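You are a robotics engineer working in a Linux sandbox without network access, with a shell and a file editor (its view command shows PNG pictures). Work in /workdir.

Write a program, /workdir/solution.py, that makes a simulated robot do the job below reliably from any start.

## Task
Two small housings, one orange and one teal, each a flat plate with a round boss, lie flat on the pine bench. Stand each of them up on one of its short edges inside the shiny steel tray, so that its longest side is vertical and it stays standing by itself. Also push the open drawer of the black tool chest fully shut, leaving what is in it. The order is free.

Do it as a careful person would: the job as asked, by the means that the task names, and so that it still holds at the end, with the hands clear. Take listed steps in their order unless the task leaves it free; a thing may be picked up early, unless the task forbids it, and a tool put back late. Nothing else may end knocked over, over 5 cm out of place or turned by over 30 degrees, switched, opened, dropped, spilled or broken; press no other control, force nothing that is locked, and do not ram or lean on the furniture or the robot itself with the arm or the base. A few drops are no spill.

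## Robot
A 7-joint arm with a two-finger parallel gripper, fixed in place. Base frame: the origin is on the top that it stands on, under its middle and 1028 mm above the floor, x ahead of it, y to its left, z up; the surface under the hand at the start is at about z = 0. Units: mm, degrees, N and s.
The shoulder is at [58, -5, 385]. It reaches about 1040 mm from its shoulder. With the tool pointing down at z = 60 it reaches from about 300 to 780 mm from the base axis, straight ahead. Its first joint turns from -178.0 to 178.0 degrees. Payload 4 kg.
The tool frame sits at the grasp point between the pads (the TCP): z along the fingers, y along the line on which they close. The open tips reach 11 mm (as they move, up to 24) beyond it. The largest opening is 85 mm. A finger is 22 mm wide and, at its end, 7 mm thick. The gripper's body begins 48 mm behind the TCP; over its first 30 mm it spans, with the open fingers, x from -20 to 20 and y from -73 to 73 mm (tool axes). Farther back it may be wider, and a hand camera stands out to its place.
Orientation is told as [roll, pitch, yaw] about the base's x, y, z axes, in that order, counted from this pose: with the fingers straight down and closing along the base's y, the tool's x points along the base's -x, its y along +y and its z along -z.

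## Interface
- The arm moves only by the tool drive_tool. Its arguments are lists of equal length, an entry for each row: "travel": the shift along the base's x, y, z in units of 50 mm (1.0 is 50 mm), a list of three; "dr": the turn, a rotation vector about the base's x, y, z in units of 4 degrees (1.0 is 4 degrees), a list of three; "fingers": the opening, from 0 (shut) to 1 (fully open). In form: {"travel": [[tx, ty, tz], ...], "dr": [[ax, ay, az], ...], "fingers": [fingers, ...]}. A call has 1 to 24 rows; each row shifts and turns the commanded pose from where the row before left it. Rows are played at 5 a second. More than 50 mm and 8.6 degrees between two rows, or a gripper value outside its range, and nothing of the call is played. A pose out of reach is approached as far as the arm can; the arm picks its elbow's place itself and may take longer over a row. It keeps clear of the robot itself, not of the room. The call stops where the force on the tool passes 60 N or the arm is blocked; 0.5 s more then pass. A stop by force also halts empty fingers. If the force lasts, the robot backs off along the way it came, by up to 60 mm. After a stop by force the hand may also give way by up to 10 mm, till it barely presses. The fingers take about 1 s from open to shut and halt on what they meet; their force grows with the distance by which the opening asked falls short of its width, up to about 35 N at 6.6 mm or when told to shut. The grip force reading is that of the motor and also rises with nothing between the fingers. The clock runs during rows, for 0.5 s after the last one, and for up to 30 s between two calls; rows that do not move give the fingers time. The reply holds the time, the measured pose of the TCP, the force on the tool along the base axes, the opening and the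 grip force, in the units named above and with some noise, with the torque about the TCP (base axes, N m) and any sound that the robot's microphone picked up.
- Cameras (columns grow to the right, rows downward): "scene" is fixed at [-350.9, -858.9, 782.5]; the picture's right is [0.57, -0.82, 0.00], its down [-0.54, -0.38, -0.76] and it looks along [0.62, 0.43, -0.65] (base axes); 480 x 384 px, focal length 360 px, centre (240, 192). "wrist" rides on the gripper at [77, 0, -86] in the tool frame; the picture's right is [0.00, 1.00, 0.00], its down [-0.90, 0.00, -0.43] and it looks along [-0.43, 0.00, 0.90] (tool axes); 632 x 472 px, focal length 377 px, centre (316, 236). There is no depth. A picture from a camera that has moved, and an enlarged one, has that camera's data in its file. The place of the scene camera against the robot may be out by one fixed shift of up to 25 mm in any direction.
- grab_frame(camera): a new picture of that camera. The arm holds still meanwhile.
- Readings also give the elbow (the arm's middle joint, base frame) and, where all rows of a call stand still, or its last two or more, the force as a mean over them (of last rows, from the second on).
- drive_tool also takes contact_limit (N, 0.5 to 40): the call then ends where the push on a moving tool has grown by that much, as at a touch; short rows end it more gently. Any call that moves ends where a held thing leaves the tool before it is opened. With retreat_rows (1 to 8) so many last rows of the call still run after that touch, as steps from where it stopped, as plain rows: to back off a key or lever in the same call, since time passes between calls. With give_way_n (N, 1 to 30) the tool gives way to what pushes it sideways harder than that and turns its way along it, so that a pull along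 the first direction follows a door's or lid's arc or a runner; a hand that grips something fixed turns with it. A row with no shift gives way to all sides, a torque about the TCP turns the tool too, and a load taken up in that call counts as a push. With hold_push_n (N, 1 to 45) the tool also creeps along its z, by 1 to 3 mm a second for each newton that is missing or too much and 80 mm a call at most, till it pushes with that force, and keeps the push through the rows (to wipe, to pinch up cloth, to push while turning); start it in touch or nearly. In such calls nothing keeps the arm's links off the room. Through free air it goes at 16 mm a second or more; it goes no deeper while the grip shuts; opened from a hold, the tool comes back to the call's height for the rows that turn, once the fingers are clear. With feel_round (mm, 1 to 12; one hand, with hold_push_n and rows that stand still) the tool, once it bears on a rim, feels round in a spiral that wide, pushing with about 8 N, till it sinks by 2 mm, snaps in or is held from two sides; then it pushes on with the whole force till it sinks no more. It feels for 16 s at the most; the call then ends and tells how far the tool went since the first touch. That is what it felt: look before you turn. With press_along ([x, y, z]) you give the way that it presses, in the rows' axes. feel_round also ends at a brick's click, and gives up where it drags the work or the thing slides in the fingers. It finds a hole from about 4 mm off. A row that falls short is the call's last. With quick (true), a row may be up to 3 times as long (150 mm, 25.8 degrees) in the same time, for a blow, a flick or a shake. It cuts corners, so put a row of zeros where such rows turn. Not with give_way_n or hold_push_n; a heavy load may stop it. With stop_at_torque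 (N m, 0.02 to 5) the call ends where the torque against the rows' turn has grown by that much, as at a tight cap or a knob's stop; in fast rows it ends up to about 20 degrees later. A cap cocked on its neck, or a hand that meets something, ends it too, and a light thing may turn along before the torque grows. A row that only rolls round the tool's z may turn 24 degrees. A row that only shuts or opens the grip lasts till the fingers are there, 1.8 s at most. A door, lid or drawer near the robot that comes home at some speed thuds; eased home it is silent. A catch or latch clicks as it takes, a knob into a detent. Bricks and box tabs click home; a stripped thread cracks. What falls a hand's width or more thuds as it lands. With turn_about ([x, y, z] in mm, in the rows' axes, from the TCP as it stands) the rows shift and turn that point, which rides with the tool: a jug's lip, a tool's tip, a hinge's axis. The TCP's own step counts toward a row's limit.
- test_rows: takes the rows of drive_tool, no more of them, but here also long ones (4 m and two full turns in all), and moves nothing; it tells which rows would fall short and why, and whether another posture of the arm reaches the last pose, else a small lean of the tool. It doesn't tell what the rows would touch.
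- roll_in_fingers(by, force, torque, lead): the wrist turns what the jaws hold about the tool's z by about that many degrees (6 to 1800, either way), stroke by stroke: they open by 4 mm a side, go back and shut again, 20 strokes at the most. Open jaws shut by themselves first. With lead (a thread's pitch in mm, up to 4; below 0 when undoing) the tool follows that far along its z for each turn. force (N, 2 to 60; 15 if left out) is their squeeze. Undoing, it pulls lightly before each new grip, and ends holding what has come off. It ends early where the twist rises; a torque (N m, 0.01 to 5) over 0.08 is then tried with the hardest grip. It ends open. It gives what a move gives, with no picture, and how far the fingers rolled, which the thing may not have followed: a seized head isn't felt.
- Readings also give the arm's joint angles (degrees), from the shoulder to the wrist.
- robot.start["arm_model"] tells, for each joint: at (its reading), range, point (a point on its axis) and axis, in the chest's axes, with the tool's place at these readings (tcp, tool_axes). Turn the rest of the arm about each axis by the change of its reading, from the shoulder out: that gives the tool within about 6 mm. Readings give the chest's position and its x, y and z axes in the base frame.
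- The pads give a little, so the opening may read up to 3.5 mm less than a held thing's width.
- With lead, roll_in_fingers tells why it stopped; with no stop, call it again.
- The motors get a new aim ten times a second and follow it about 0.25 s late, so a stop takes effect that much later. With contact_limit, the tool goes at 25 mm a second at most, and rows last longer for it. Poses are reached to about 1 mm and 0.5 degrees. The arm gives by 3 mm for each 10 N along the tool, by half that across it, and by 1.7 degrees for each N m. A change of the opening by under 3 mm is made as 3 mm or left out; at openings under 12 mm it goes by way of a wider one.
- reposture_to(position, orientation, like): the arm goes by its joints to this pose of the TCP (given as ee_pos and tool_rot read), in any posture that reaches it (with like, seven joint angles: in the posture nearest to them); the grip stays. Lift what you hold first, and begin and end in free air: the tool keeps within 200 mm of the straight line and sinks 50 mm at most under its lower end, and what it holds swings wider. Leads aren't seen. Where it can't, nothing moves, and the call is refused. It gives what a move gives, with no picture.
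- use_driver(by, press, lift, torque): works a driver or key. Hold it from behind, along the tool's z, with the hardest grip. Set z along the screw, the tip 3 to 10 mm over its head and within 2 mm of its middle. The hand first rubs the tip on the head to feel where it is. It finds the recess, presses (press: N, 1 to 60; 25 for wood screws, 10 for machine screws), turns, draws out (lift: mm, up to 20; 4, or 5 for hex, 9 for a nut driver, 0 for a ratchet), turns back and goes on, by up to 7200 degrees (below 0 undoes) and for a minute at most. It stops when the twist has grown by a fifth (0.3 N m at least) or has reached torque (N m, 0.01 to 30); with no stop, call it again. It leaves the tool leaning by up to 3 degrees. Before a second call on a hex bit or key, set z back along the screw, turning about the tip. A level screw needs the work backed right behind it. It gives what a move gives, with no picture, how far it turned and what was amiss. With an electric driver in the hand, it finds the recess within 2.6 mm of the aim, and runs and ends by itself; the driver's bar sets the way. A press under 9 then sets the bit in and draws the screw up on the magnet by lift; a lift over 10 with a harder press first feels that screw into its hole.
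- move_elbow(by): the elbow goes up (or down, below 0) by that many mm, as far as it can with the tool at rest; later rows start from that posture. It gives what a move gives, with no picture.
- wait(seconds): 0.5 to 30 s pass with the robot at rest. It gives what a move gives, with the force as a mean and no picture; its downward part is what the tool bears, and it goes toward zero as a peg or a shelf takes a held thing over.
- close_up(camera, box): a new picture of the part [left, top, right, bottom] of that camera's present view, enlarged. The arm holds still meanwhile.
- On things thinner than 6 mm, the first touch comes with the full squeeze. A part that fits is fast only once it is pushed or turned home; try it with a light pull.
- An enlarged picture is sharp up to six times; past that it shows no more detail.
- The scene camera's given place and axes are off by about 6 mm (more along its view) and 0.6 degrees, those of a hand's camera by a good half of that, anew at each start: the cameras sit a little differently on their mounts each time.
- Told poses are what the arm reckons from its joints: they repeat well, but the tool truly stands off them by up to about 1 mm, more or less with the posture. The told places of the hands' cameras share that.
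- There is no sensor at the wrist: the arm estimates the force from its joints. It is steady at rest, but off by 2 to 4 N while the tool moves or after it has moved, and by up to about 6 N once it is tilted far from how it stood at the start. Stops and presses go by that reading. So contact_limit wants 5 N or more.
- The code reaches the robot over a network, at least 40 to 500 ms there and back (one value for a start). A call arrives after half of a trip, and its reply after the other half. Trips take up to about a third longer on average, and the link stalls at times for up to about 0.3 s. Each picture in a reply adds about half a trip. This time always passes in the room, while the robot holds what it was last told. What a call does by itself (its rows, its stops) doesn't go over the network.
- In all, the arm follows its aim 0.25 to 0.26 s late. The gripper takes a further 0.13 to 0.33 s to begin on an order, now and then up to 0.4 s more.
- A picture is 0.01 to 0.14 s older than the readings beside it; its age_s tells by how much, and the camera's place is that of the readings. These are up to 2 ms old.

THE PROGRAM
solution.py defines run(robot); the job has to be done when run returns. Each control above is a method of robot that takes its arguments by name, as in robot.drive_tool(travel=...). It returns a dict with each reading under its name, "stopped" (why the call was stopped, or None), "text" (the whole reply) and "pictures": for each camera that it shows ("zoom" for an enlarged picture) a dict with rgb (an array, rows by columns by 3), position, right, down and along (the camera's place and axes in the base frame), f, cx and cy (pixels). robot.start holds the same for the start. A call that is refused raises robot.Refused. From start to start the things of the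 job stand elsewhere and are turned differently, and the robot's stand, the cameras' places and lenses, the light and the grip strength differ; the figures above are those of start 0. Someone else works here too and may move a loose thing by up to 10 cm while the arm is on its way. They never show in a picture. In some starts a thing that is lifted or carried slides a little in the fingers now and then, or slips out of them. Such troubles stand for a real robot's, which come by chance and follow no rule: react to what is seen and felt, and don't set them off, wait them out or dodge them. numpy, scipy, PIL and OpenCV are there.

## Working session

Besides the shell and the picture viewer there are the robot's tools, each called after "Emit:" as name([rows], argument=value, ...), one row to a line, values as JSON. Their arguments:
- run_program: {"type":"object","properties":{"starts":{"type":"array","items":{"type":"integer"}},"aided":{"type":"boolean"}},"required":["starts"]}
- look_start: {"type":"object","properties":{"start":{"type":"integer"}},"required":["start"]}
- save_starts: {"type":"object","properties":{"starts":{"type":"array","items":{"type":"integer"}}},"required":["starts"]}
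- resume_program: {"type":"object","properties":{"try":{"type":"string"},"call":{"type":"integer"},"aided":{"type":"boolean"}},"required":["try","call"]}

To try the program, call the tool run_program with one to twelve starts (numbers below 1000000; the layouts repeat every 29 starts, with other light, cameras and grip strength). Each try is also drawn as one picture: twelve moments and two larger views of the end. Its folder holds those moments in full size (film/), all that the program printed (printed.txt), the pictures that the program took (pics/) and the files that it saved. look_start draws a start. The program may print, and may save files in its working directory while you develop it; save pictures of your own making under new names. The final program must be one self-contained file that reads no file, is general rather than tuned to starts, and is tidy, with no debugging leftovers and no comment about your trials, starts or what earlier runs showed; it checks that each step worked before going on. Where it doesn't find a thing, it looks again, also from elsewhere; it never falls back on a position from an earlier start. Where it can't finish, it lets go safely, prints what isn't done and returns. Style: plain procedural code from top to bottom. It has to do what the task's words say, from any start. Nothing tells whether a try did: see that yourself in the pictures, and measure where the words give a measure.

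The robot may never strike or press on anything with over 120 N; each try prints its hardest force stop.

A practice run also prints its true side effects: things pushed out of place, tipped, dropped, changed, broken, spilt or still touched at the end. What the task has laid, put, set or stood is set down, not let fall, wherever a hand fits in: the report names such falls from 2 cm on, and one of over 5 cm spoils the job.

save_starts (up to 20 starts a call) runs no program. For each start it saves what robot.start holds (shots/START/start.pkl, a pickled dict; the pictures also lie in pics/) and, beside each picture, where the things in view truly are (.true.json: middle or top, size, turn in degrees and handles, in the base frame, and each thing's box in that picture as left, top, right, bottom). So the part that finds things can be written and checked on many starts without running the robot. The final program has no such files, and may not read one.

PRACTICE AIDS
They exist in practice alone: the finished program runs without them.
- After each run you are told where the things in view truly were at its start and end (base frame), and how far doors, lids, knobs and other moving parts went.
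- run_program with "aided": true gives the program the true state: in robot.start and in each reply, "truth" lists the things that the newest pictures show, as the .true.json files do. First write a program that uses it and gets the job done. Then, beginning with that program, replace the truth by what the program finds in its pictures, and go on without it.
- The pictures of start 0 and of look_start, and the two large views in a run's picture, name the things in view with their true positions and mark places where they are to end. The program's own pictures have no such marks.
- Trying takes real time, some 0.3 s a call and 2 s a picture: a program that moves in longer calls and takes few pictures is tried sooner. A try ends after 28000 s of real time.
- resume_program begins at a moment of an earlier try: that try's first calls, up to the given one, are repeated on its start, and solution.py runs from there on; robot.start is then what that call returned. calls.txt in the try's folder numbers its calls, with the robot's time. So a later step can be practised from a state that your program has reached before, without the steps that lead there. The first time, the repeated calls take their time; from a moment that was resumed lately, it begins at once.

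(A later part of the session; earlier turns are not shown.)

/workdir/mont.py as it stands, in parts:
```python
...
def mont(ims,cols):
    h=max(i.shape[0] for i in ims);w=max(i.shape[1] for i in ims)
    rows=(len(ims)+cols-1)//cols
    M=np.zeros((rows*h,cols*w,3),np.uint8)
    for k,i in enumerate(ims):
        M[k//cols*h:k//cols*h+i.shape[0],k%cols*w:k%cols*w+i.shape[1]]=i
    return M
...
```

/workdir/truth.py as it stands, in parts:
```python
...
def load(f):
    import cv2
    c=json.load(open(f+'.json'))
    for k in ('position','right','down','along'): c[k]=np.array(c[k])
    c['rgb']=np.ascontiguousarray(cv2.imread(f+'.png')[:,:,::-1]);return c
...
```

```bash
cd /workdir && cat src/p3_vision.py
```

```text
# ---------------------------------------------------------------- the hand's shape

def tip_reach(opening):
    """How far the finger tips stand out beyond the TCP."""
    return np.sqrt(57.0**2 - (opening / 2.0 - 5.5) ** 2) - 33.0


def finger_boxes(opening):
    """Pad, finger, knuckle and outer link on the tool's +y side."""
    tip, side = tip_reach(opening), opening / 2.0
    return [((-PAD_HALF, side, tip - 38), (PAD_HALF, side + 7, tip)),
            ((-9, side + 7, tip - 38), (9, side + 13, tip - 7)),
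            ((-15, side, tip - 58), (15, side + 31, tip - 39)),
            ((-19, 10, -92), (19, 61 + opening / 7.0, tip - 58))]


# ---------------------------------------------------------------- pictures

def project(view, points):
    """Pixel places of points, and their depths."""
    offset = np.asarray(points, float) - view["position"]
    depth = offset @ view["along"]
    across = np.stack([offset @ view["right"], offset @ view["down"]], axis=-1)
    centre = [view["cx"] - 0.5, view["cy"] - 0.5]
    return centre + view["f"] * across / np.maximum(depth, 5.0)[..., None], depth


def cast(view, pixel, height):
    """The point at this height that a pixel shows."""
    ray = (view["along"] + (pixel[0] + 0.5 - view["cx"]) / view["f"] * view["right"]
           + (pixel[1] + 0.5 - view["cy"]) / view["f"] * view["down"])
    return view["position"] + ray * (height - view["position"][2]) / min(ray[2], -1e-3)


def sample(view, layer, points):
    """Values of a picture's layer at points; 0 outside the picture."""
    pixels, depth = project(view, points)
    values = ndimage.map_coordinates(view[layer], [pixels[..., 1], pixels[..., 0]], order=1)
    return np.where(depth > 20.0, values, 0.0)


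def step_across(view, layer, pairs):
    """By how much a layer is greater at the first points than at the second, where both show."""
    values = sample(view, layer, pairs)
    return (values[0] - values[1]) * sample(view, "open", pairs).min(axis=0)


def ramp(values, low, high):
    return np.clip((values - low) / (high - low), 0.0, 1.0)


def analyse(picture, hand=None):
    """Add layers to a picture: what is open to view, bright, bench, orange or teal."""
    view = dict(picture)
    red, green, blue = cv2.split(cv2.GaussianBlur(view["rgb"].astype(np.float32), (0, 0), 0.8))
    value = np.maximum(np.maximum(red, green), np.maximum(blue, 1.0))
    hidden = np.zeros(value.shape, np.uint8)
    if hand is not None:
        tcp, tool, opening = hand
        for (low, high), side in itertools.product(finger_boxes(opening), (1, -1)):
            pixels = project(view, tcp + corners(low, high) * [1, side, 1] @ tool.T)[0]
            cv2.fillConvexPoly(hidden, cv2.convexHull(pixels.astype(np.int32)), 1)
        hidden = cv2.dilate(hidden, np.ones((15, 15), np.uint8))
    view["open"] = 1.0 - hidden.astype(np.float32)

    warmth = ((red + green) / 2.0 - blue) / value
    redness = (red - green) / value
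    woody = (warmth > 0.1) & (np.abs(redness - 0.08) < 0.12) & (value > 90.0)
    level = np.median(value[woody]) if woody.any() else 200.0
    usual_warmth = np.percentile(warmth[woody], 65) if woody.any() else 0.2
    least_warmth = np.clip(usual_warmth - 0.115, 0.06, 0.18) * (1.0 - 0.7 * ramp(value, 245.0, 254.0))
    wood = (ramp(warmth - least_warmth, -0.03, 0.03) * ramp(value / level, 0.35, 0.55)
            * ramp(-redness, -0.3, -0.22) * ramp(redness, -0.14, -0.08))
    glare = ramp(np.minimum(np.minimum(red, green), blue), 235.0, 248.0)
    view["wood"] = (wood - (1.0 - wood) * (1.0 - glare)) * view["open"]
    view["bright"] = ramp(value / level, 0.15, 0.85)
    view["orange"] = (redness > 0.21) & (green - blue > 0.07 * value) & (warmth > 0.22) & (value > 50)
    view["teal"] = (redness < -0.15) & (np.abs(green - blue) < -0.6 * (red - green)) & (value > 40)
    return view


def look(robot):
    picture = robot.grab_frame(camera="wrist")["pictures"]["wrist"]
    return analyse(picture, (*read_pose(arm["reply"]), arm["reply"]["width"]))


def ground_grid(axis, height):
    x, y = np.meshgrid(axis, axis, indexing="ij")
    return np.stack([x, y, np.full_like(x, height)], axis=-1)


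def wood_plan(views, axis, height):
    """Seen from above at this height: 1 where the views show bench, -1 where something else."""
    grid = ground_grid(axis, height)
    shown = np.array([sample(view, "wood", grid) for view in views])
    plan = shown.sum(axis=0) / np.maximum(np.abs(shown).sum(axis=0), 1.0)
    plan[box_distance(grid, *STAND_BOXES[0]) < 40.0] = 0.0
    return plan.astype(np.float32)


def match_plan(plan, axis, pattern, radius, yaws):
    """Best score and frame for a pattern, a function of x and y that gives the plan's values."""
    cell = axis[1] - axis[0]
    count = int(radius / cell)
    patch = ground_grid(np.arange(-count, count + 1) * cell, 0.0)
    best = (-np.inf, None)
    for yaw in yaws:
        local = to_frame((0.0, 0.0, yaw), patch)
        kernel = pattern(local[..., 0], local[..., 1]).astype(np.float32)
        scores = cv2.filter2D(plan, -1, kernel / np.abs(kernel).sum(), borderType=cv2.BORDER_CONSTANT)
        row, column = np.unravel_index(scores.argmax(), scores.shape)
        if scores[row, column] > best[0]:
            best = (scores[row, column], np.array([axis[row], axis[column], yaw]))
    return best


def climb(score, guess, steps, rounds):
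    """Maximise a score by trying each neighbour on a grid that gets finer."""
    best = np.array(guess, float)
    moves = np.array(list(itertools.product((0, -1, 1), repeat=len(best)))) * steps
    for level in range(rounds):
        for _ in range(4):
            trials = best + moves / 2**level
            choice = int(np.argmax([score(trial) for trial in trials]))
            best = trials[choice]
            if choice == 0:
                break
    return best


# ---------------------------------------------------------------- the tray

def rim_distance(x, y):
    """Signed distance from the tray's outline, in its own frame."""
    beyond_x = np.abs(x) - TRAY_HALF[0] + TRAY_ROUNDING
    beyond_y = np.abs(y) - TRAY_HALF[1] + TRAY_ROUNDING
    return (np.hypot(np.maximum(beyond_x, 0.0), np.maximum(beyond_y, 0.0))
            + np.minimum(np.maximum(beyond_x, beyond_y), 0.0) - TRAY_ROUNDING)


def rim_points(outward):
    bearing = np.radians(np.arange(2.0, 360.0, 4.0))
    way = np.stack([np.cos(bearing), np.sin(bearing)], axis=1)
    points = way * 80.0
    for _ in range(8):
        points -= way * (rim_distance(*points.T) - outward)[:, None]
    return np.column_stack([points, np.full(len(points), TRAY_RIM)])


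def fit_tray(views, guess):
    """The tray's frame near a guess, and how clearly its rim parts steel from bench there."""
    def contrast(frame, outer, inner):
        pairs = from_frame(frame, np.stack([outer, inner]))
        return sum(step_across(view, "wood", pairs).sum() for view in views)

    frame = guess
    for gap, step in ((9.0, 4.0), (2.5, 2.0)):
        rings = rim_points(gap), rim_points(-gap - 1.0)
        frame = climb(lambda trial: contrast(trial, *rings), frame, [step, step, step * 0.7], 3)
    seen = sum(sample(view, "open", from_frame(frame, rim_points(0.0))).sum() for view in views)
    return frame, contrast(frame, rim_points(5.0), rim_points(-5.0)) / max(2.0 * seen, 60.0)


def find_tray(views):
    """The tray's frame, or None."""
    def pattern(x, y):
        distance = rim_distance(x, y)
        return ((distance > 2) & (distance < 20)) * 1.0 - (distance < -2) * np.where(distance > -20, 1.0, 0.3)

    axis = PLAN_AXIS[::2]
    plan = wood_plan(views, axis, TRAY_RIM)
    plan[furniture_distance(ground_grid(axis, 20.0)) < 0.0] = 0.0
    guess = match_plan(plan, axis, pattern, 130.0, np.arange(0.0, 180.0, 6.0))[1]
    frame, contrast = fit_tray(views, guess)
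    return frame if contrast > 0.35 else None


# ---------------------------------------------------------------- the chest

def chest_pattern(drawer):
    """The bench round the foot of the chest and of its drawer, up to the wall."""
    def pattern(x, y):
        body = np.maximum(-x, np.abs(y) - CHEST_HALF_WIDTH)
        tongue = np.maximum(PANEL_X - drawer - x, np.abs(y) - DRAWER_HALF_WIDTH)
        outside = np.minimum(np.minimum(body, tongue), WALL_X - x)
        near = (np.abs(y) < CHEST_HALF_WIDTH + 200.0) & (x < WALL_X + 60.0)
        return near * np.sign(outside) * np.where(np.abs(outside) < 60.0, 1.0, 0.25 * (outside < 200.0))
    return pattern


def find_chest(views):
    """The chest's rough frame and how far its drawer is out, or None."""
    axis = np.arange(-1400.0, 1400.1, 12.0)
    plan = wood_plan(views, axis, 5.0)
    yaw = match_plan(plan, axis, chest_pattern(DRAWER_TRAVEL / 2), 680.0, np.arange(0.0, 360.0, 4.0))[1][2]
    trials = [(*match_plan(plan, axis, chest_pattern(drawer), 680.0, yaw + np.arange(-4.0, 4.1, 1.0)), drawer)
              for drawer in np.arange(0.0, DRAWER_TRAVEL, 20.0)]
    score, frame, drawer = max(trials, key=lambda trial: trial[0])
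    return (frame, drawer) if score > 0.3 else None


def chest_probes():
    """Pairs of a bright and a dark point on the chest's body, and on its drawer when shut."""
    body, drawer = [], []
    for y in np.arange(-280.0, 281.0, 20.0):
        for side in (-1.0, 1.0):
            gap = side * HANDLE_RADIUS * 1.25
            body += [[(HANDLE_X, y, z), (HANDLE_X + gap, y, z + gap)] for z in UPPER_HANDLES_Z]
            drawer.append([(HANDLE_X, y, HANDLE_Z), (HANDLE_X + gap, y, HANDLE_Z + gap)])
        drawer.append([(PANEL_X - 3.0, y, PANEL_FOOT - 3.0), (PANEL_X, y, PANEL_FOOT + 5.0)])
    for side in (-1.0, 1.0):
        for z in UPPER_HANDLES_Z:
            end = side * (DRAWER_HALF_WIDTH - 13.0)
            body += [[(x, end, z), (x, end + side * 15.0, z)] for x in (-18.0, -23.0, -28.0)]
        for x in np.arange(10.0, 200.0, 12.0):
            body.append([(x, side * (CHEST_HALF_WIDTH + 6.0), 0.0), (x, side * CHEST_HALF_WIDTH, 6.0)])
    return np.swapaxes(body, 0, 1), np.swapaxes(drawer, 0, 1)


def fit_chest(views, frame, drawer):
    """Chest frame, drawer opening and contrast, from views of the front; the guess may be rough."""
    body_pairs, drawer_pairs = chest_probes()

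    def contrast(trial):
        pairs = np.concatenate([body_pairs + [trial[0], 0, 0], drawer_pairs + [trial[1], 0, 0]], axis=1)
        about = np.array([0.0, CHEST_HALF_WIDTH * np.sign(to_frame(frame, np.zeros(3))[1]), 0.0])
        pairs = from_frame(frame, (pairs - about) @ turn("z", trial[3]).T + about + [0, trial[2], 0])
        return sum(step_across(view, "bright", pairs).sum() for view in views)

    starts = []
    for yaw in (-3.0, -1.5, 0.0, 1.5, 3.0):
        front = max(np.arange(-40.0, 41.0, 4.0) - drawer, key=lambda x: contrast([0.0, x, 0.0, yaw]))
        body = max(front + np.arange(-8.0, DRAWER_TRAVEL, 4.0), key=lambda x: contrast([x, front, 0.0, yaw]))
        side = max(np.arange(-32.0, 33.0, 4.0), key=lambda y: contrast([body, front, y, yaw]))
        starts.append([body, front, side, yaw])
    body, front, side, yaw = best = climb(contrast, max(starts, key=contrast), [3.0, 3.0, 3.0, 0.6], 3)
    about = np.array([0.0, CHEST_HALF_WIDTH * np.sign(to_frame(frame, np.zeros(3))[1]), 0.0])
    origin = from_frame(frame, turn("z", yaw) @ ([body, 0, 0] - about) + about + [0, side, 0])
    return np.array([origin[0], origin[1], frame[2] + yaw]), body - front, contrast(best) / len(views)


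def furniture_distance(points):
    """Distance from the chest with its drawer and handles, the wall and the shelf on the wall."""
    if world["chest"] is None:
        return np.full(points.shape[:-1], np.inf)
    local = to_frame(world["chest"], points)
    front = HANDLE_X - HANDLE_RADIUS
    far = 3000.0
    boxes = [((0, -CHEST_HALF_WIDTH, -far), (far, CHEST_HALF_WIDTH, CHEST_HEIGHT)),
             ((front, -DRAWER_HALF_WIDTH, 110), (0, DRAWER_HALF_WIDTH, CHEST_HEIGHT - 30)),
             ((front - world["drawer"], -DRAWER_HALF_WIDTH, -far), (0, DRAWER_HALF_WIDTH, PANEL_TOP)),
             ((WALL_X, -far, -far), (far, far, far)),
             ((SHELF_X, -far, SHELF_Z), (far, far, far))]
    return np.min([box_distance(local, low, high) for low, high in boxes], axis=0)


# ---------------------------------------------------------------- the housings

def housing_shape():
    """Points whose hulls are the plate and the boss."""
    bearing = np.radians(np.arange(15.0, 360.0, 30.0))
    ring = np.stack([np.cos(bearing), np.sin(bearing), np.zeros(len(bearing))], axis=1)
    outline = np.sign(ring) * (PLATE_HALF - PLATE_ROUNDING) + ring * PLATE_ROUNDING
    up = np.array([0.0, 0.0, 1.0])
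    return (np.vstack([outline + up * PLATE_HALF, outline - up * PLATE_HALF]),
            np.vstack([ring * BOSS_RADIUS + up * BOSS_TOP, ring * BOSS_RADIUS]))


def housing_points(pose):
    return pose[0] + np.vstack(housing_shape()) @ pose[1].T


def find_blobs(view, colour):
    """Middle pixel, outline and area of each patch of a colour."""
    mask = cv2.morphologyEx((view[colour] * view["open"]).astype(np.uint8), cv2.MORPH_OPEN, np.ones((3, 3)))
    inside = cv2.erode(view["open"], np.ones((5, 5)), borderValue=0.0)
    blobs = []
    for contour in cv2.findContours(mask, cv2.RETR_EXTERNAL, cv2.CHAIN_APPROX_NONE)[0]:
        outline = contour[:, 0]
        clear = inside[outline[:, 1], outline[:, 0]] > 0.5
        if cv2.contourArea(contour) > 60.0 and clear.mean() > 0.55:
            points = outline[clear].astype(float)
            blobs.append({"view": view, "middle": outline.mean(axis=0), "whole": clear.mean() > 0.95,
                          "outline": points[::len(points) // 120 + 1], "area": cv2.contourArea(contour)})
    return blobs


def outline_misfit(blob, pose):
    """How far, in mm, each point of a blob's outline lies outside a housing in this pose."""
    distances = []
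    for shape in housing_shape():
        pixels, depth = project(blob["view"], pose[0] + shape @ pose[1].T)
        hull = pixels[cv2.convexHull(pixels.astype(np.float32), returnPoints=False)[:, 0]]
        sides = np.roll(hull, -1, axis=0) - hull
        normals = sides[:, ::-1] * [1.0, -1.0] / (np.linalg.norm(sides, axis=1, keepdims=True) + 1e-9)
        distances.append((blob["outline"] @ normals.T - (hull * normals).sum(axis=1)).max(axis=1))
    return np.minimum(*distances) * max(depth.mean(), 50.0) / blob["view"]["f"]


def fit_pose(blobs, pose, shift_give, turn_give, basis=np.eye(3)):
    """Pose that explains the outlines and its misfit; it may give by so much in the basis' axes."""
    def moved(change):
        spin = Rotation.from_rotvec(basis @ (change[3:] * turn_give), degrees=True).as_matrix()
        return pose[0] + basis @ (change[:3] * shift_give), spin @ pose[1]

    def misfits(change):
        return np.concatenate([outline_misfit(blob, moved(change)) for blob in blobs])

    result = optimize.least_squares(lambda change: np.r_[misfits(change), change], np.zeros(6),
                                    loss="soft_l1", f_scale=0.7, max_nfev=25, ftol=1e-3)
    return moved(result.x), np.abs(misfits(result.x)).mean()


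def floor_height(point):
    if world["tray"] is not None and rim_distance(*to_frame(world["tray"], point)[:2]) < 0.0:
        return TRAY_FLOOR
    return 0.0


def fit_resting(blobs):
    """Best pose of a housing that rests on one of its faces, and its misfit."""
    trials = []
    for rest, height in ((np.eye(3), PLATE_HALF[2]), (turn("x", 180), BOSS_TOP),
                         (turn("x", 90), PLATE_HALF[1]), (turn("y", 90), PLATE_HALF[0])):
        height += floor_height(cast(blobs[0]["view"], blobs[0]["middle"], height))
        middle = np.mean([cast(blob["view"], blob["middle"], height) for blob in blobs], axis=0)
        poses = [(middle, turn("z", yaw) @ rest) for yaw in range(0, 360 if height > 19 else 180, 15)]
        poses.sort(key=lambda pose: sum(np.abs(outline_misfit(blob, pose)).mean() for blob in blobs))
        trials += [fit_pose(blobs, pose, [30.0, 30.0, 0.3], [0.01, 0.01, 40.0]) for pose in poses[:2]]
    return min(trials, key=lambda trial: trial[1])
```

```bash
cd /workdir && cat truth.py t2.py t3.py lib0.py mont.py; ls runs; nproc; free -g
```

```text
import json,pickle,numpy as np
def things(s):
    T={}
    for c in ('scene','wrist'):
        for t in json.load(open(f'/workdir/shots/{s}/pics/000_{c}.true.json'))['things']:
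            if 'top' not in t: T.setdefault(t['name'],t)
    return T
def room(s):
    """room frame: origin at tray centre, x = drawer shutting direction"""
    d=things(s%29)['tool chest tape drawer']
    a=np.radians(round(np.degrees(np.arctan2(-d['axis'][1],-d['axis'][0]))))
    R=np.array([[np.cos(a),-np.sin(a),0],[np.sin(a),np.cos(a),0],[0,0,1]])
    o=np.array(d['handles'][0])-R@[-122,-470,73]
    return o,R,np.degrees(a)
def ray(c,u,v):
    d=c['along']+(u-c['cx'])/c['f']*c['right']+(v-c['cy'])/c['f']*c['down']
    return d/np.linalg.norm(d)
def tri(obs):
    A=np.zeros((3,3));b=np.zeros(3)
    for c,u,v in obs:
        d=ray(c,u,v);M=np.eye(3)-np.outer(d,d);A+=M;b+=M@c['position']
    return np.linalg.solve(A,b)
def load(f):
    import cv2
    c=json.load(open(f+'.json'))
    for k in ('position','right','down','along'): c[k]=np.array(c[k])
    c['rgb']=np.ascontiguousarray(cv2.imread(f+'.png')[:,:,::-1]);return c
def toroom(c,s):
    o,R,a=room(s);c=dict(c);c['position']=R.T@(c['position']-o)
    for k in ('right','down','along'): c[k]=R.T@c[k]
    return c
def onplane(c,u,v,ax,val):
    d=ray(c,u,v);return np.round(c['position']+d*(val-c['position'][ax])/d[ax],1)
import glob,os,re
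def runpics(d,kind='wrist'):
    return [load(f[:-4]) for f in sorted(glob.glob(f'{d}/pics/*_{kind}.png'))]
def startof(d): return int(re.search(r'start(\d+)',d).group(1))
from truth import *
import dev as S, cv2, time
from mont import mont
def hand_of(c,w=85):
    Rc=np.array([c['right'],c['down'],c['along']]).T
    Rt=np.array([[0,1,0],[-.9027,0,-.4303],[-.4303,0,.9027]]).T
    R=Rc@Rt.T
    return c['position']-R@[77,0,-86.5],R,w
def views_of(d):
    return [S.analyse(c,hand_of(c)) for c in runpics(d)]
def true_chest(s):
    o,R,a=room(s);return np.r_[(o+R@[33,-470,0])[:2],a]
def err(f,t,mod=360):
    d=S.to_frame(t,[f[0],f[1],0]);return np.round([d[0],d[1],(f[2]-t[2]+mod/2)%mod-mod/2],1)
if __name__=='__main__':
  ims=[]
  for d in sorted(glob.glob('runs/006*')+glob.glob('runs/008*')):
    s=startof(d);V=views_of(d);sc=S.analyse(runpics(d,'scene')[0]);o,R,a=room(s)
    t=time.time();S.world['chest']=None
    c=S.find_chest(V+[sc]);t1=time.time()-t
    if c is None: print(s,'no chest');continue
    S.world['chest'],S.world['drawer']=c
    t=time.time();tr=S.find_tray(V)
    print(s,err(c[0],true_chest(s)),c[1],tr is not None and (err(tr,np.r_[o[:2],a],180),round(S.fit_tray(V,tr)[1],2)),round(t1,1),round(time.time()-t,1))
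    ims.append(cv2.cvtColor((S.wood_plan(V+[sc],S.PLAN_AXIS,5.)[::-1,::-1]*127+128).astype(np.uint8),cv2.COLOR_GRAY2BGR)[:300])
  cv2.imwrite('v/a.png',mont(ims[:12],4))
from t2 import *
c=load('runs/007_start16/pics/015_wrist');V=[S.analyse(c,hand_of(c))]
tc=true_chest(16)
for dx,dy,da,dr in ((0,0,0,120),(-118,-26,0,0),(20,15,2,140)):
    t=time.time();f,d,k=S.fit_chest(V,np.r_[S.from_frame(tc,[dx,dy,0])[:2],tc[2]+da],dr);print(err(f,tc),d,k,time.time()-t)
for d in sorted(glob.glob('runs/006*')+glob.glob('runs/007*')):
    s=startof(d);T=things(s%29)
    for v in views_of(d):
        for col in S.COLOURS:
            for b in S.find_blobs(v,col):
                t=time.time();p,m=S.fit_resting([b]);tt=T[col+' printed housing']
                e=p[0]-tt['centre']
                if m<1.2 or np.linalg.norm(e)<30: print(s,col,b['whole'],int(b['area']),np.round(e[:2],1),round(p[0][2],1),round((np.degrees(np.arctan2(p[1][1,0],p[1][0,0]))-tt['yaw']+90)%180-90,1),round(m,2),round(time.time()-t,2))
import numpy as np, pickle
from scipy.spatial.transform import Rotation as Rot
R0=np.diag([-1.,1.,-1.])
def pose(r):
    return np.array(r['ee_pos'],float), Rot.from_euler('xyz',r['tool_rot'],degrees=True).as_matrix()@R0
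def ori(yaw,tilt=0):
    return Rot.from_euler('z',yaw,degrees=True).as_matrix()@Rot.from_euler('y',tilt,degrees=True).as_matrix()@R0
S={}
def go(robot,p,R=None,f=1.0,step=35,astep=8,**kw):
    p0,Rc=pose(S['r'])
    if R is None: R=Rc
    d=np.array(p,float)-p0; w=Rot.from_matrix(R@Rc.T).as_rotvec(degrees=True)
    n=max(1,int(np.ceil(max(np.linalg.norm(d)/step,np.linalg.norm(w)/astep))))
    k=n
    while k>0:
        m=min(k,24);k-=m
        r=robot.drive_tool(travel=[list(d/n/50)]*m,dr=[list(w/n/4)]*m,fingers=[f]*m,**kw)
        S['r']=r
        if r['stopped']: break
    if 0: print('go',np.round(p,1),'->',r['ee_pos'],r['tool_rot'],r['joint angles'],r['stopped'],r['width'],r['ft_force'],r['t'],list(r['pictures']))
    return r
LOG=[]
def keep(name,r,cam):
    LOG.append(dict(name=name,pic=r['pictures'][cam],pose=pose(S['r']),width=S['r']['width'],q=S['r']['joint angles'],truth=r.get('truth')))
def dump():
    pickle.dump(LOG,open('log.pkl','wb'))
def proj(c,P):
    d=np.asarray(P,float)-c['position']
    z=d@c['along']
    return np.stack([c['cx']+c['f']*(d@c['right'])/z,c['cy']+c['f']*(d@c['down'])/z],-1)
ARM={}
def arm_init(st):
    m=st['arm_model']; A=np.array(st['chest axes']).T; c=np.array(st['chest position'])
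    ARM.update(at=np.array(m['at']),pt=np.array(m['point'])@A.T+c,ax=np.array(m['axis'])@A.T,rng=np.array(m['range']))
    ARM['ax']/=np.linalg.norm(ARM['ax'],axis=1)[:,None]
    ARM['p'],ARM['R']=pose(st)
def fk(q):
    R=np.eye(3);t=np.zeros(3);pts=[];axs=[]
    Rs=Rot.from_rotvec(ARM['ax']*np.radians(np.array(q)-ARM['at'])[:,None]).as_matrix()
    for i in range(7):
        pts.append(R@ARM['pt'][i]+t);axs.append(R@ARM['ax'][i])
        t=t+R@(ARM['pt'][i]-Rs[i]@ARM['pt'][i]);R=R@Rs[i]
    return R@ARM['p']+t,R@ARM['R'],np.array(pts),np.array(axs)
def jac(p,pts,axs):
    return np.vstack([np.cross(axs,p-pts).T/300,axs.T])
def ik(p,R,q,null=None,it=60):
    q=np.array(q,float)
    for _ in range(it):
        pc,Rc,pts,axs=fk(q)
        e=np.r_[(p-pc)/300,Rot.from_matrix(R@Rc.T).as_rotvec()]
        J=jac(pc,pts,axs)
        Ji=J.T@np.linalg.inv(J@J.T+1e-4*np.eye(6))
        dq=np.degrees(Ji@e)
        if null is not None:
            dq+=(np.eye(7)-Ji@J)@(-q*null)
        q+=dq*min(1,20/np.abs(dq).max())
    return q,np.linalg.norm(e)
def rpy(R): return list(Rot.from_matrix(R@R0.T).as_euler('xyz',degrees=True))
def repos(robot,p,R,j7=None):
    p=np.array(p,float)
    az=np.degrees(np.arctan2(p[1],p[0]-60))
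    q,e=ik(p,R,[az,30,0,90,0,60,0],null=np.array([0,0,.5,0,0,0,0]))
    q=(q+180)%360-180
    r=robot.reposture_to(position=list(p),orientation=rpy(R),like=list(q))
    S['r']=r
    if 0: print('rep',np.round(q,1),'->',r['joint angles'],r['ee_pos'],r['tool_rot'],r['t'],r['stopped'],r['ft_force'])
    return r
import pickle,sys,cv2,numpy as np
def mont(ims,cols):
    h=max(i.shape[0] for i in ims);w=max(i.shape[1] for i in ims)
    rows=(len(ims)+cols-1)//cols
    M=np.zeros((rows*h,cols*w,3),np.uint8)
    for k,i in enumerate(ims):
        M[k//cols*h:k//cols*h+i.shape[0],k%cols*w:k%cols*w+i.shape[1]]=i
    return M
if __name__=='__main__':
  for name,rng in (('a',range(0,12)),('b',range(12,24)),('c',range(24,36))):
    for cam in ('scene','wrist'):
        ims=[]
        for s in rng:
            d=pickle.load(open(f'shots/{s}/start.pkl','rb'))
            im=np.ascontiguousarray(d['pictures'][cam]['rgb'][:,:,::-1])
            if cam=='wrist': im=cv2.resize(im,(474,354),interpolation=cv2.INTER_AREA)
            cv2.putText(im,str(s),(5,20),0,0.7,(0,0,255),2)
            ims.append(im)
        cv2.imwrite(f'v/{cam}_{name}.png',mont(ims,4))
003_start2
004_start2
005_start17
006_start0
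006_start25
006_start31
006_start7
007_start16
008_start31
008_start58
008_start60
008_start63
008_start65
008_start72
008_start75
008_start80
008_start82
008_start83
2
               total        used        free      shared  buff/cache   available
Mem:               3           0           3           0           0           3
Swap:              0           0           0
```

View /workdir/start0/pics/000_scene.png

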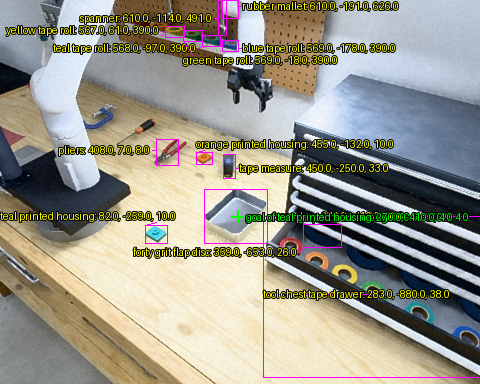

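View /workdir/start0/pics/000_wrist.png

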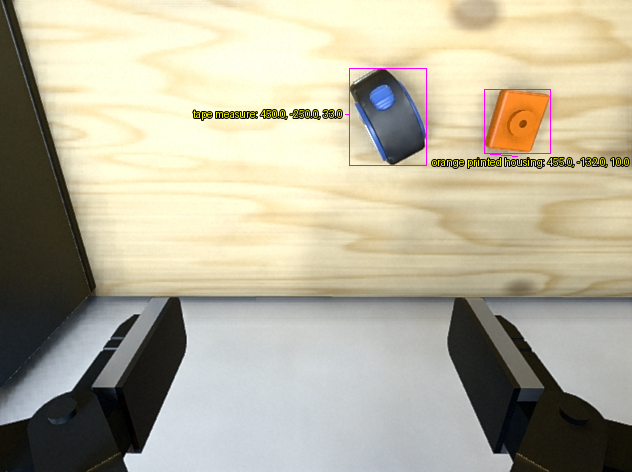

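```bash
cd /workdir && cat shots/0/pics/000_scene.true.json | python -c "
import json,sys
d=json.load(sys.stdin)
for k,v in d.items():
    if k!='things': print(k,v)
for t in d['things']: print(t)
"; cat tab.py; ls runs/007_start16 runs/007_start16/pics; cat runs/007_start16/calls.txt | cut -c1-200 | head -50
```

```text
time_s 0.0
{'name': 'orange printed housing', 'centre': [455.0, -132.0, 10.0], 'size': [50.0, 40.0, 20.0], 'yaw': 174.0, 'tilt': 0, 'foot_top_z': [0.0, 20.0], 'box': [196, 152, 212, 164]}
{'name': 'screw tray', 'top': [270.0, -410.0, 4.0], 'size': [164.0, 124.0], 'yaw': 180.0}
{'name': 'teal printed housing', 'centre': [82.0, -259.0, 10.0], 'size': [50.0, 40.0, 20.0], 'yaw': 90.0, 'tilt': 0, 'foot_top_z': [0.0, 20.0], 'box': [145, 225, 167, 243]}
{'name': 'tool chest tape drawer', 'centre': [283.0, -880.0, 38.0], 'handles': [[148.0, -880.0, 73.0]], 'moves': 'slides', 'axis': [-1.0, 0.0, 0.0], 'now': 120.0, 'shut_open': [0.0, 242.0], 'box': [263, 216, 480, 377]}
{'name': 'blue tape roll', 'centre': [569.0, -178.0, 390.0], 'size': [59.0, 60.0, 19.0], 'yaw': -93.0, 'tilt': 0, 'foot_top_z': [380.0, 399.0], 'box': [222, 40, 238, 51]}
{'name': 'tape measure', 'centre': [450.0, -250.0, 33.0], 'size': [72.0, 32.0, 67.0], 'yaw': -150.0, 'tilt': 1, 'foot_top_z': [0.0, 67.0], 'box': [223, 154, 235, 178]}
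{'name': 'teal tape roll', 'centre': [568.0, -97.0, 390.0], 'size': [59.0, 60.0, 19.0], 'yaw': -88.0, 'tilt': 0, 'foot_top_z': [380.0, 399.0], 'box': [202, 35, 220, 46]}
{'name': 'rubber mallet', 'centre': [610.0, -191.0, 626.0], 'size': [319.0, 101.0, 58.0], 'yaw': 179.0, 'tilt': 95, 'foot_top_z': [465.0, 788.0], 'handles': [[606.0, -191.0, 727.0]], 'box': [222, 0, 238, 18]}
{'name': 'spanner', 'centre': [610.0, -114.0, 491.0], 'size': [174.0, 30.0, 9.0], 'yaw': 168.0, 'tilt': 93, 'foot_top_z': [404.0, 578.0], 'handles': [[610.0, -114.0, 490.0]], 'box': [218, 0, 226, 35]}
{'name': 'green tape roll', 'centre': [569.0, -18.0, 390.0], 'size': [59.0, 60.0, 19.0], 'yaw': -94.0, 'tilt': 0, 'foot_top_z': [380.0, 399.0], 'box': [183, 30, 202, 41]}
{'name': 'screw tray', 'centre': [270.0, -410.0, 20.0], 'size': [170.0, 130.0, 40.0], 'yaw': 180.0, 'tilt': 0, 'foot_top_z': [0.0, 40.0], 'box': [204, 189, 267, 243]}
{'name': 'yellow tape roll', 'centre': [567.0, 61.0, 390.0], 'size': [59.0, 60.0, 19.0], 'yaw': -90.0, 'tilt': 0, 'foot_top_z': [380.0, 399.0], 'box': [165, 26, 184, 37]}
{'name': 'pliers', 'centre': [408.0, 7.0, 8.0], 'size': [173.0, 40.0, 16.0], 'yaw': -170.0, 'tilt': 1, 'foot_top_z': [-2.0, 17.0], 'handles': [[449.0, 7.0, 7.0]], 'box': [156, 139, 178, 165]}
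{'name': 'forty grit flap disc', 'centre': [359.0, -653.0, 26.0], 'size': [114.0, 111.0, 12.0], 'yaw': -89.0, 'tilt': 0, 'foot_top_z': [20.0, 32.0], 'box': [303, 224, 341, 247]}
import json,pickle,sys
import numpy as np
for s in range(40):
    d=pickle.load(open(f'shots/{s}/start.pkl','rb'))
    T={}
    for c in ('scene','wrist'):
        for t in json.load(open(f'shots/{s}/pics/000_{c}.true.json'))['things']:
            if 'top' in t: continue
            T.setdefault(t['name'],t)
    def f(n):
        t=T.get(n)
        if not t: return 'None'
        return f"{t['centre']} y{t.get('yaw')} {t.get('size','')}"
    dr=T.get('tool chest tape drawer')
    print(s,'ee',d['ee_pos'],d['tool_rot'],'cam',d['pictures']['scene']['position'],d['pictures']['scene']['f'],d['pictures']['wrist']['f'])
    print('   O',f('orange printed housing'),'T',f('teal printed housing'),'tray',f('screw tray'))
    print('   dr',dr and (dr['handles'],dr['axis'],dr['now']), [ (n,t['centre'],t.get('yaw')) for n,t in T.items() if not any(k in n for k in('housing','tray','drawer','roll','mallet','spanner'))])
runs/007_start16:
calls.txt
film
film.png
pics
printed.txt
solution.py

runs/007_start16/pics:
000_scene.json
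000_scene.png
000_wrist.json
000_wrist.png
005_wrist.json
005_wrist.png
006_zoom.json
006_zoom.png
010_wrist.json
010_wrist.png
011_zoom.json
011_zoom.png
015_wrist.json
015_wrist.png
016_zoom.json
016_zoom.png
022_wrist.json
022_wrist.png
1 2.0 s drive_tool
2 9.6 s reposture_to
3 10.9 s wait
4 11.1 s grab_frame
5 11.6 s close_up
6 18.5 s reposture_to
7 19.7 s wait
8 20.0 s grab_frame
9 20.4 s close_up
10 35.8 s reposture_to
11 37.1 s wait
12 37.4 s grab_frame
13 37.8 s close_up
14 41.0 s drive_tool
15 49.9 s reposture_to
16 51.2 s wait
17 51.5 s grab_frame
```

```bash
cd /workdir && python -c "
import cv2
from mont import mont
ims=[cv2.imread(f'runs/007_start16/pics/{n}.png') for n in ('005_wrist','006_zoom','010_wrist','011_zoom','015_wrist','016_zoom')]
print([i.shape for i in ims])
cv2.imwrite('v/a.png',mont(ims,2))
"; cat runs/007_start16/solution.py | tail -40; cat runs/007_start16/printed.txt | head -30
```

```text
[(472, 632, 3), (472, 632, 3), (472, 632, 3), (472, 632, 3), (472, 632, 3), (472, 632, 3)]
    for _ in range(it):
        pc,Rc,pts,axs=fk(q)
        e=np.r_[(p-pc)/300,Rot.from_matrix(R@Rc.T).as_rotvec()]
        J=jac(pc,pts,axs)
        Ji=J.T@np.linalg.inv(J@J.T+1e-4*np.eye(6))
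        dq=np.degrees(Ji@e)
        if null is not None:
            dq+=(np.eye(7)-Ji@J)@(-q*null)
        q+=dq*min(1,20/np.abs(dq).max())
    return q,np.linalg.norm(e)
def rpy(R): return list(Rot.from_matrix(R@R0.T).as_euler('xyz',degrees=True))
def repos(robot,p,R,j7=None):
    p=np.array(p,float)
    az=np.degrees(np.arctan2(p[1],p[0]-60))
    q,e=ik(p,R,[az,30,0,90,0,60,0],null=np.array([0,0,.5,0,0,0,0]))
    q=(q+180)%360-180
    r=robot.reposture_to(position=list(p),orientation=rpy(R),like=list(q))
    S['r']=r
    if 0: print('rep',np.round(q,1),'->',r['joint angles'],r['ee_pos'],r['tool_rot'],r['t'],r['stopped'],r['ft_force'])
    return r
def run(robot):
    S['r']=robot.start; arm_init(robot.start)
    a=np.radians(45);Rr=np.array([[np.cos(a),-np.sin(a),0],[np.sin(a),np.cos(a),0],[0,0,1]]);o=np.array([481.,-28,0])
    def view(name,cam,yaw,tilt,zoom=None):
        R=ori(yaw+45+180,tilt); P=o+Rr@cam-R@[77,0,-86.5]
        repos(robot,P,R)
        S['r']=robot.wait(seconds=0.5)
        z=robot.grab_frame(camera='wrist'); keep(name,z,'wrist')
        if zoom is not None:
            u,v=proj(z['pictures']['wrist'],o+Rr@zoom)
            z=robot.close_up(camera='wrist',box=[int(u-79),int(v-59),int(u+79),int(v+59)]); keep(name+'z',z,'zoom')
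    go(robot,[400,-100,400])
    view('top',[-60,-120,500],-45,25,[-110,-160,60])
    view('side',[-100,150,200],-90,80,[-110,-160,60])
    view('front',[-380,-260,300],0,80,[-110,-160,60])
    go(robot,[400,-100,400])
    view('tray',[0,40,300],-45,25)
    view('h',[-22,128,250],-45,25,[-22,128,10])
    view('h2',[-22+60,128+60,90],-135,80,[-22,128,10])
    dump()
Traceback (most recent call last):
  File "solution.py", line 85, in run
    view('h',[-22,128,250],-45,25,[-22,128,10])
    ~~~~^^^^^^^^^^^^^^^^^^^^^^^^^^^^^^^^^^^^^^^
  File "solution.py", line 73, in view
    repos(robot,P,R)
    ~~~~~^^^^^^^^^^^
  File "solution.py", line 64, in repos
    r=robot.reposture_to(position=list(p),orientation=rpy(R),like=list(q))
Refused: it found no way there; nothing moved
```

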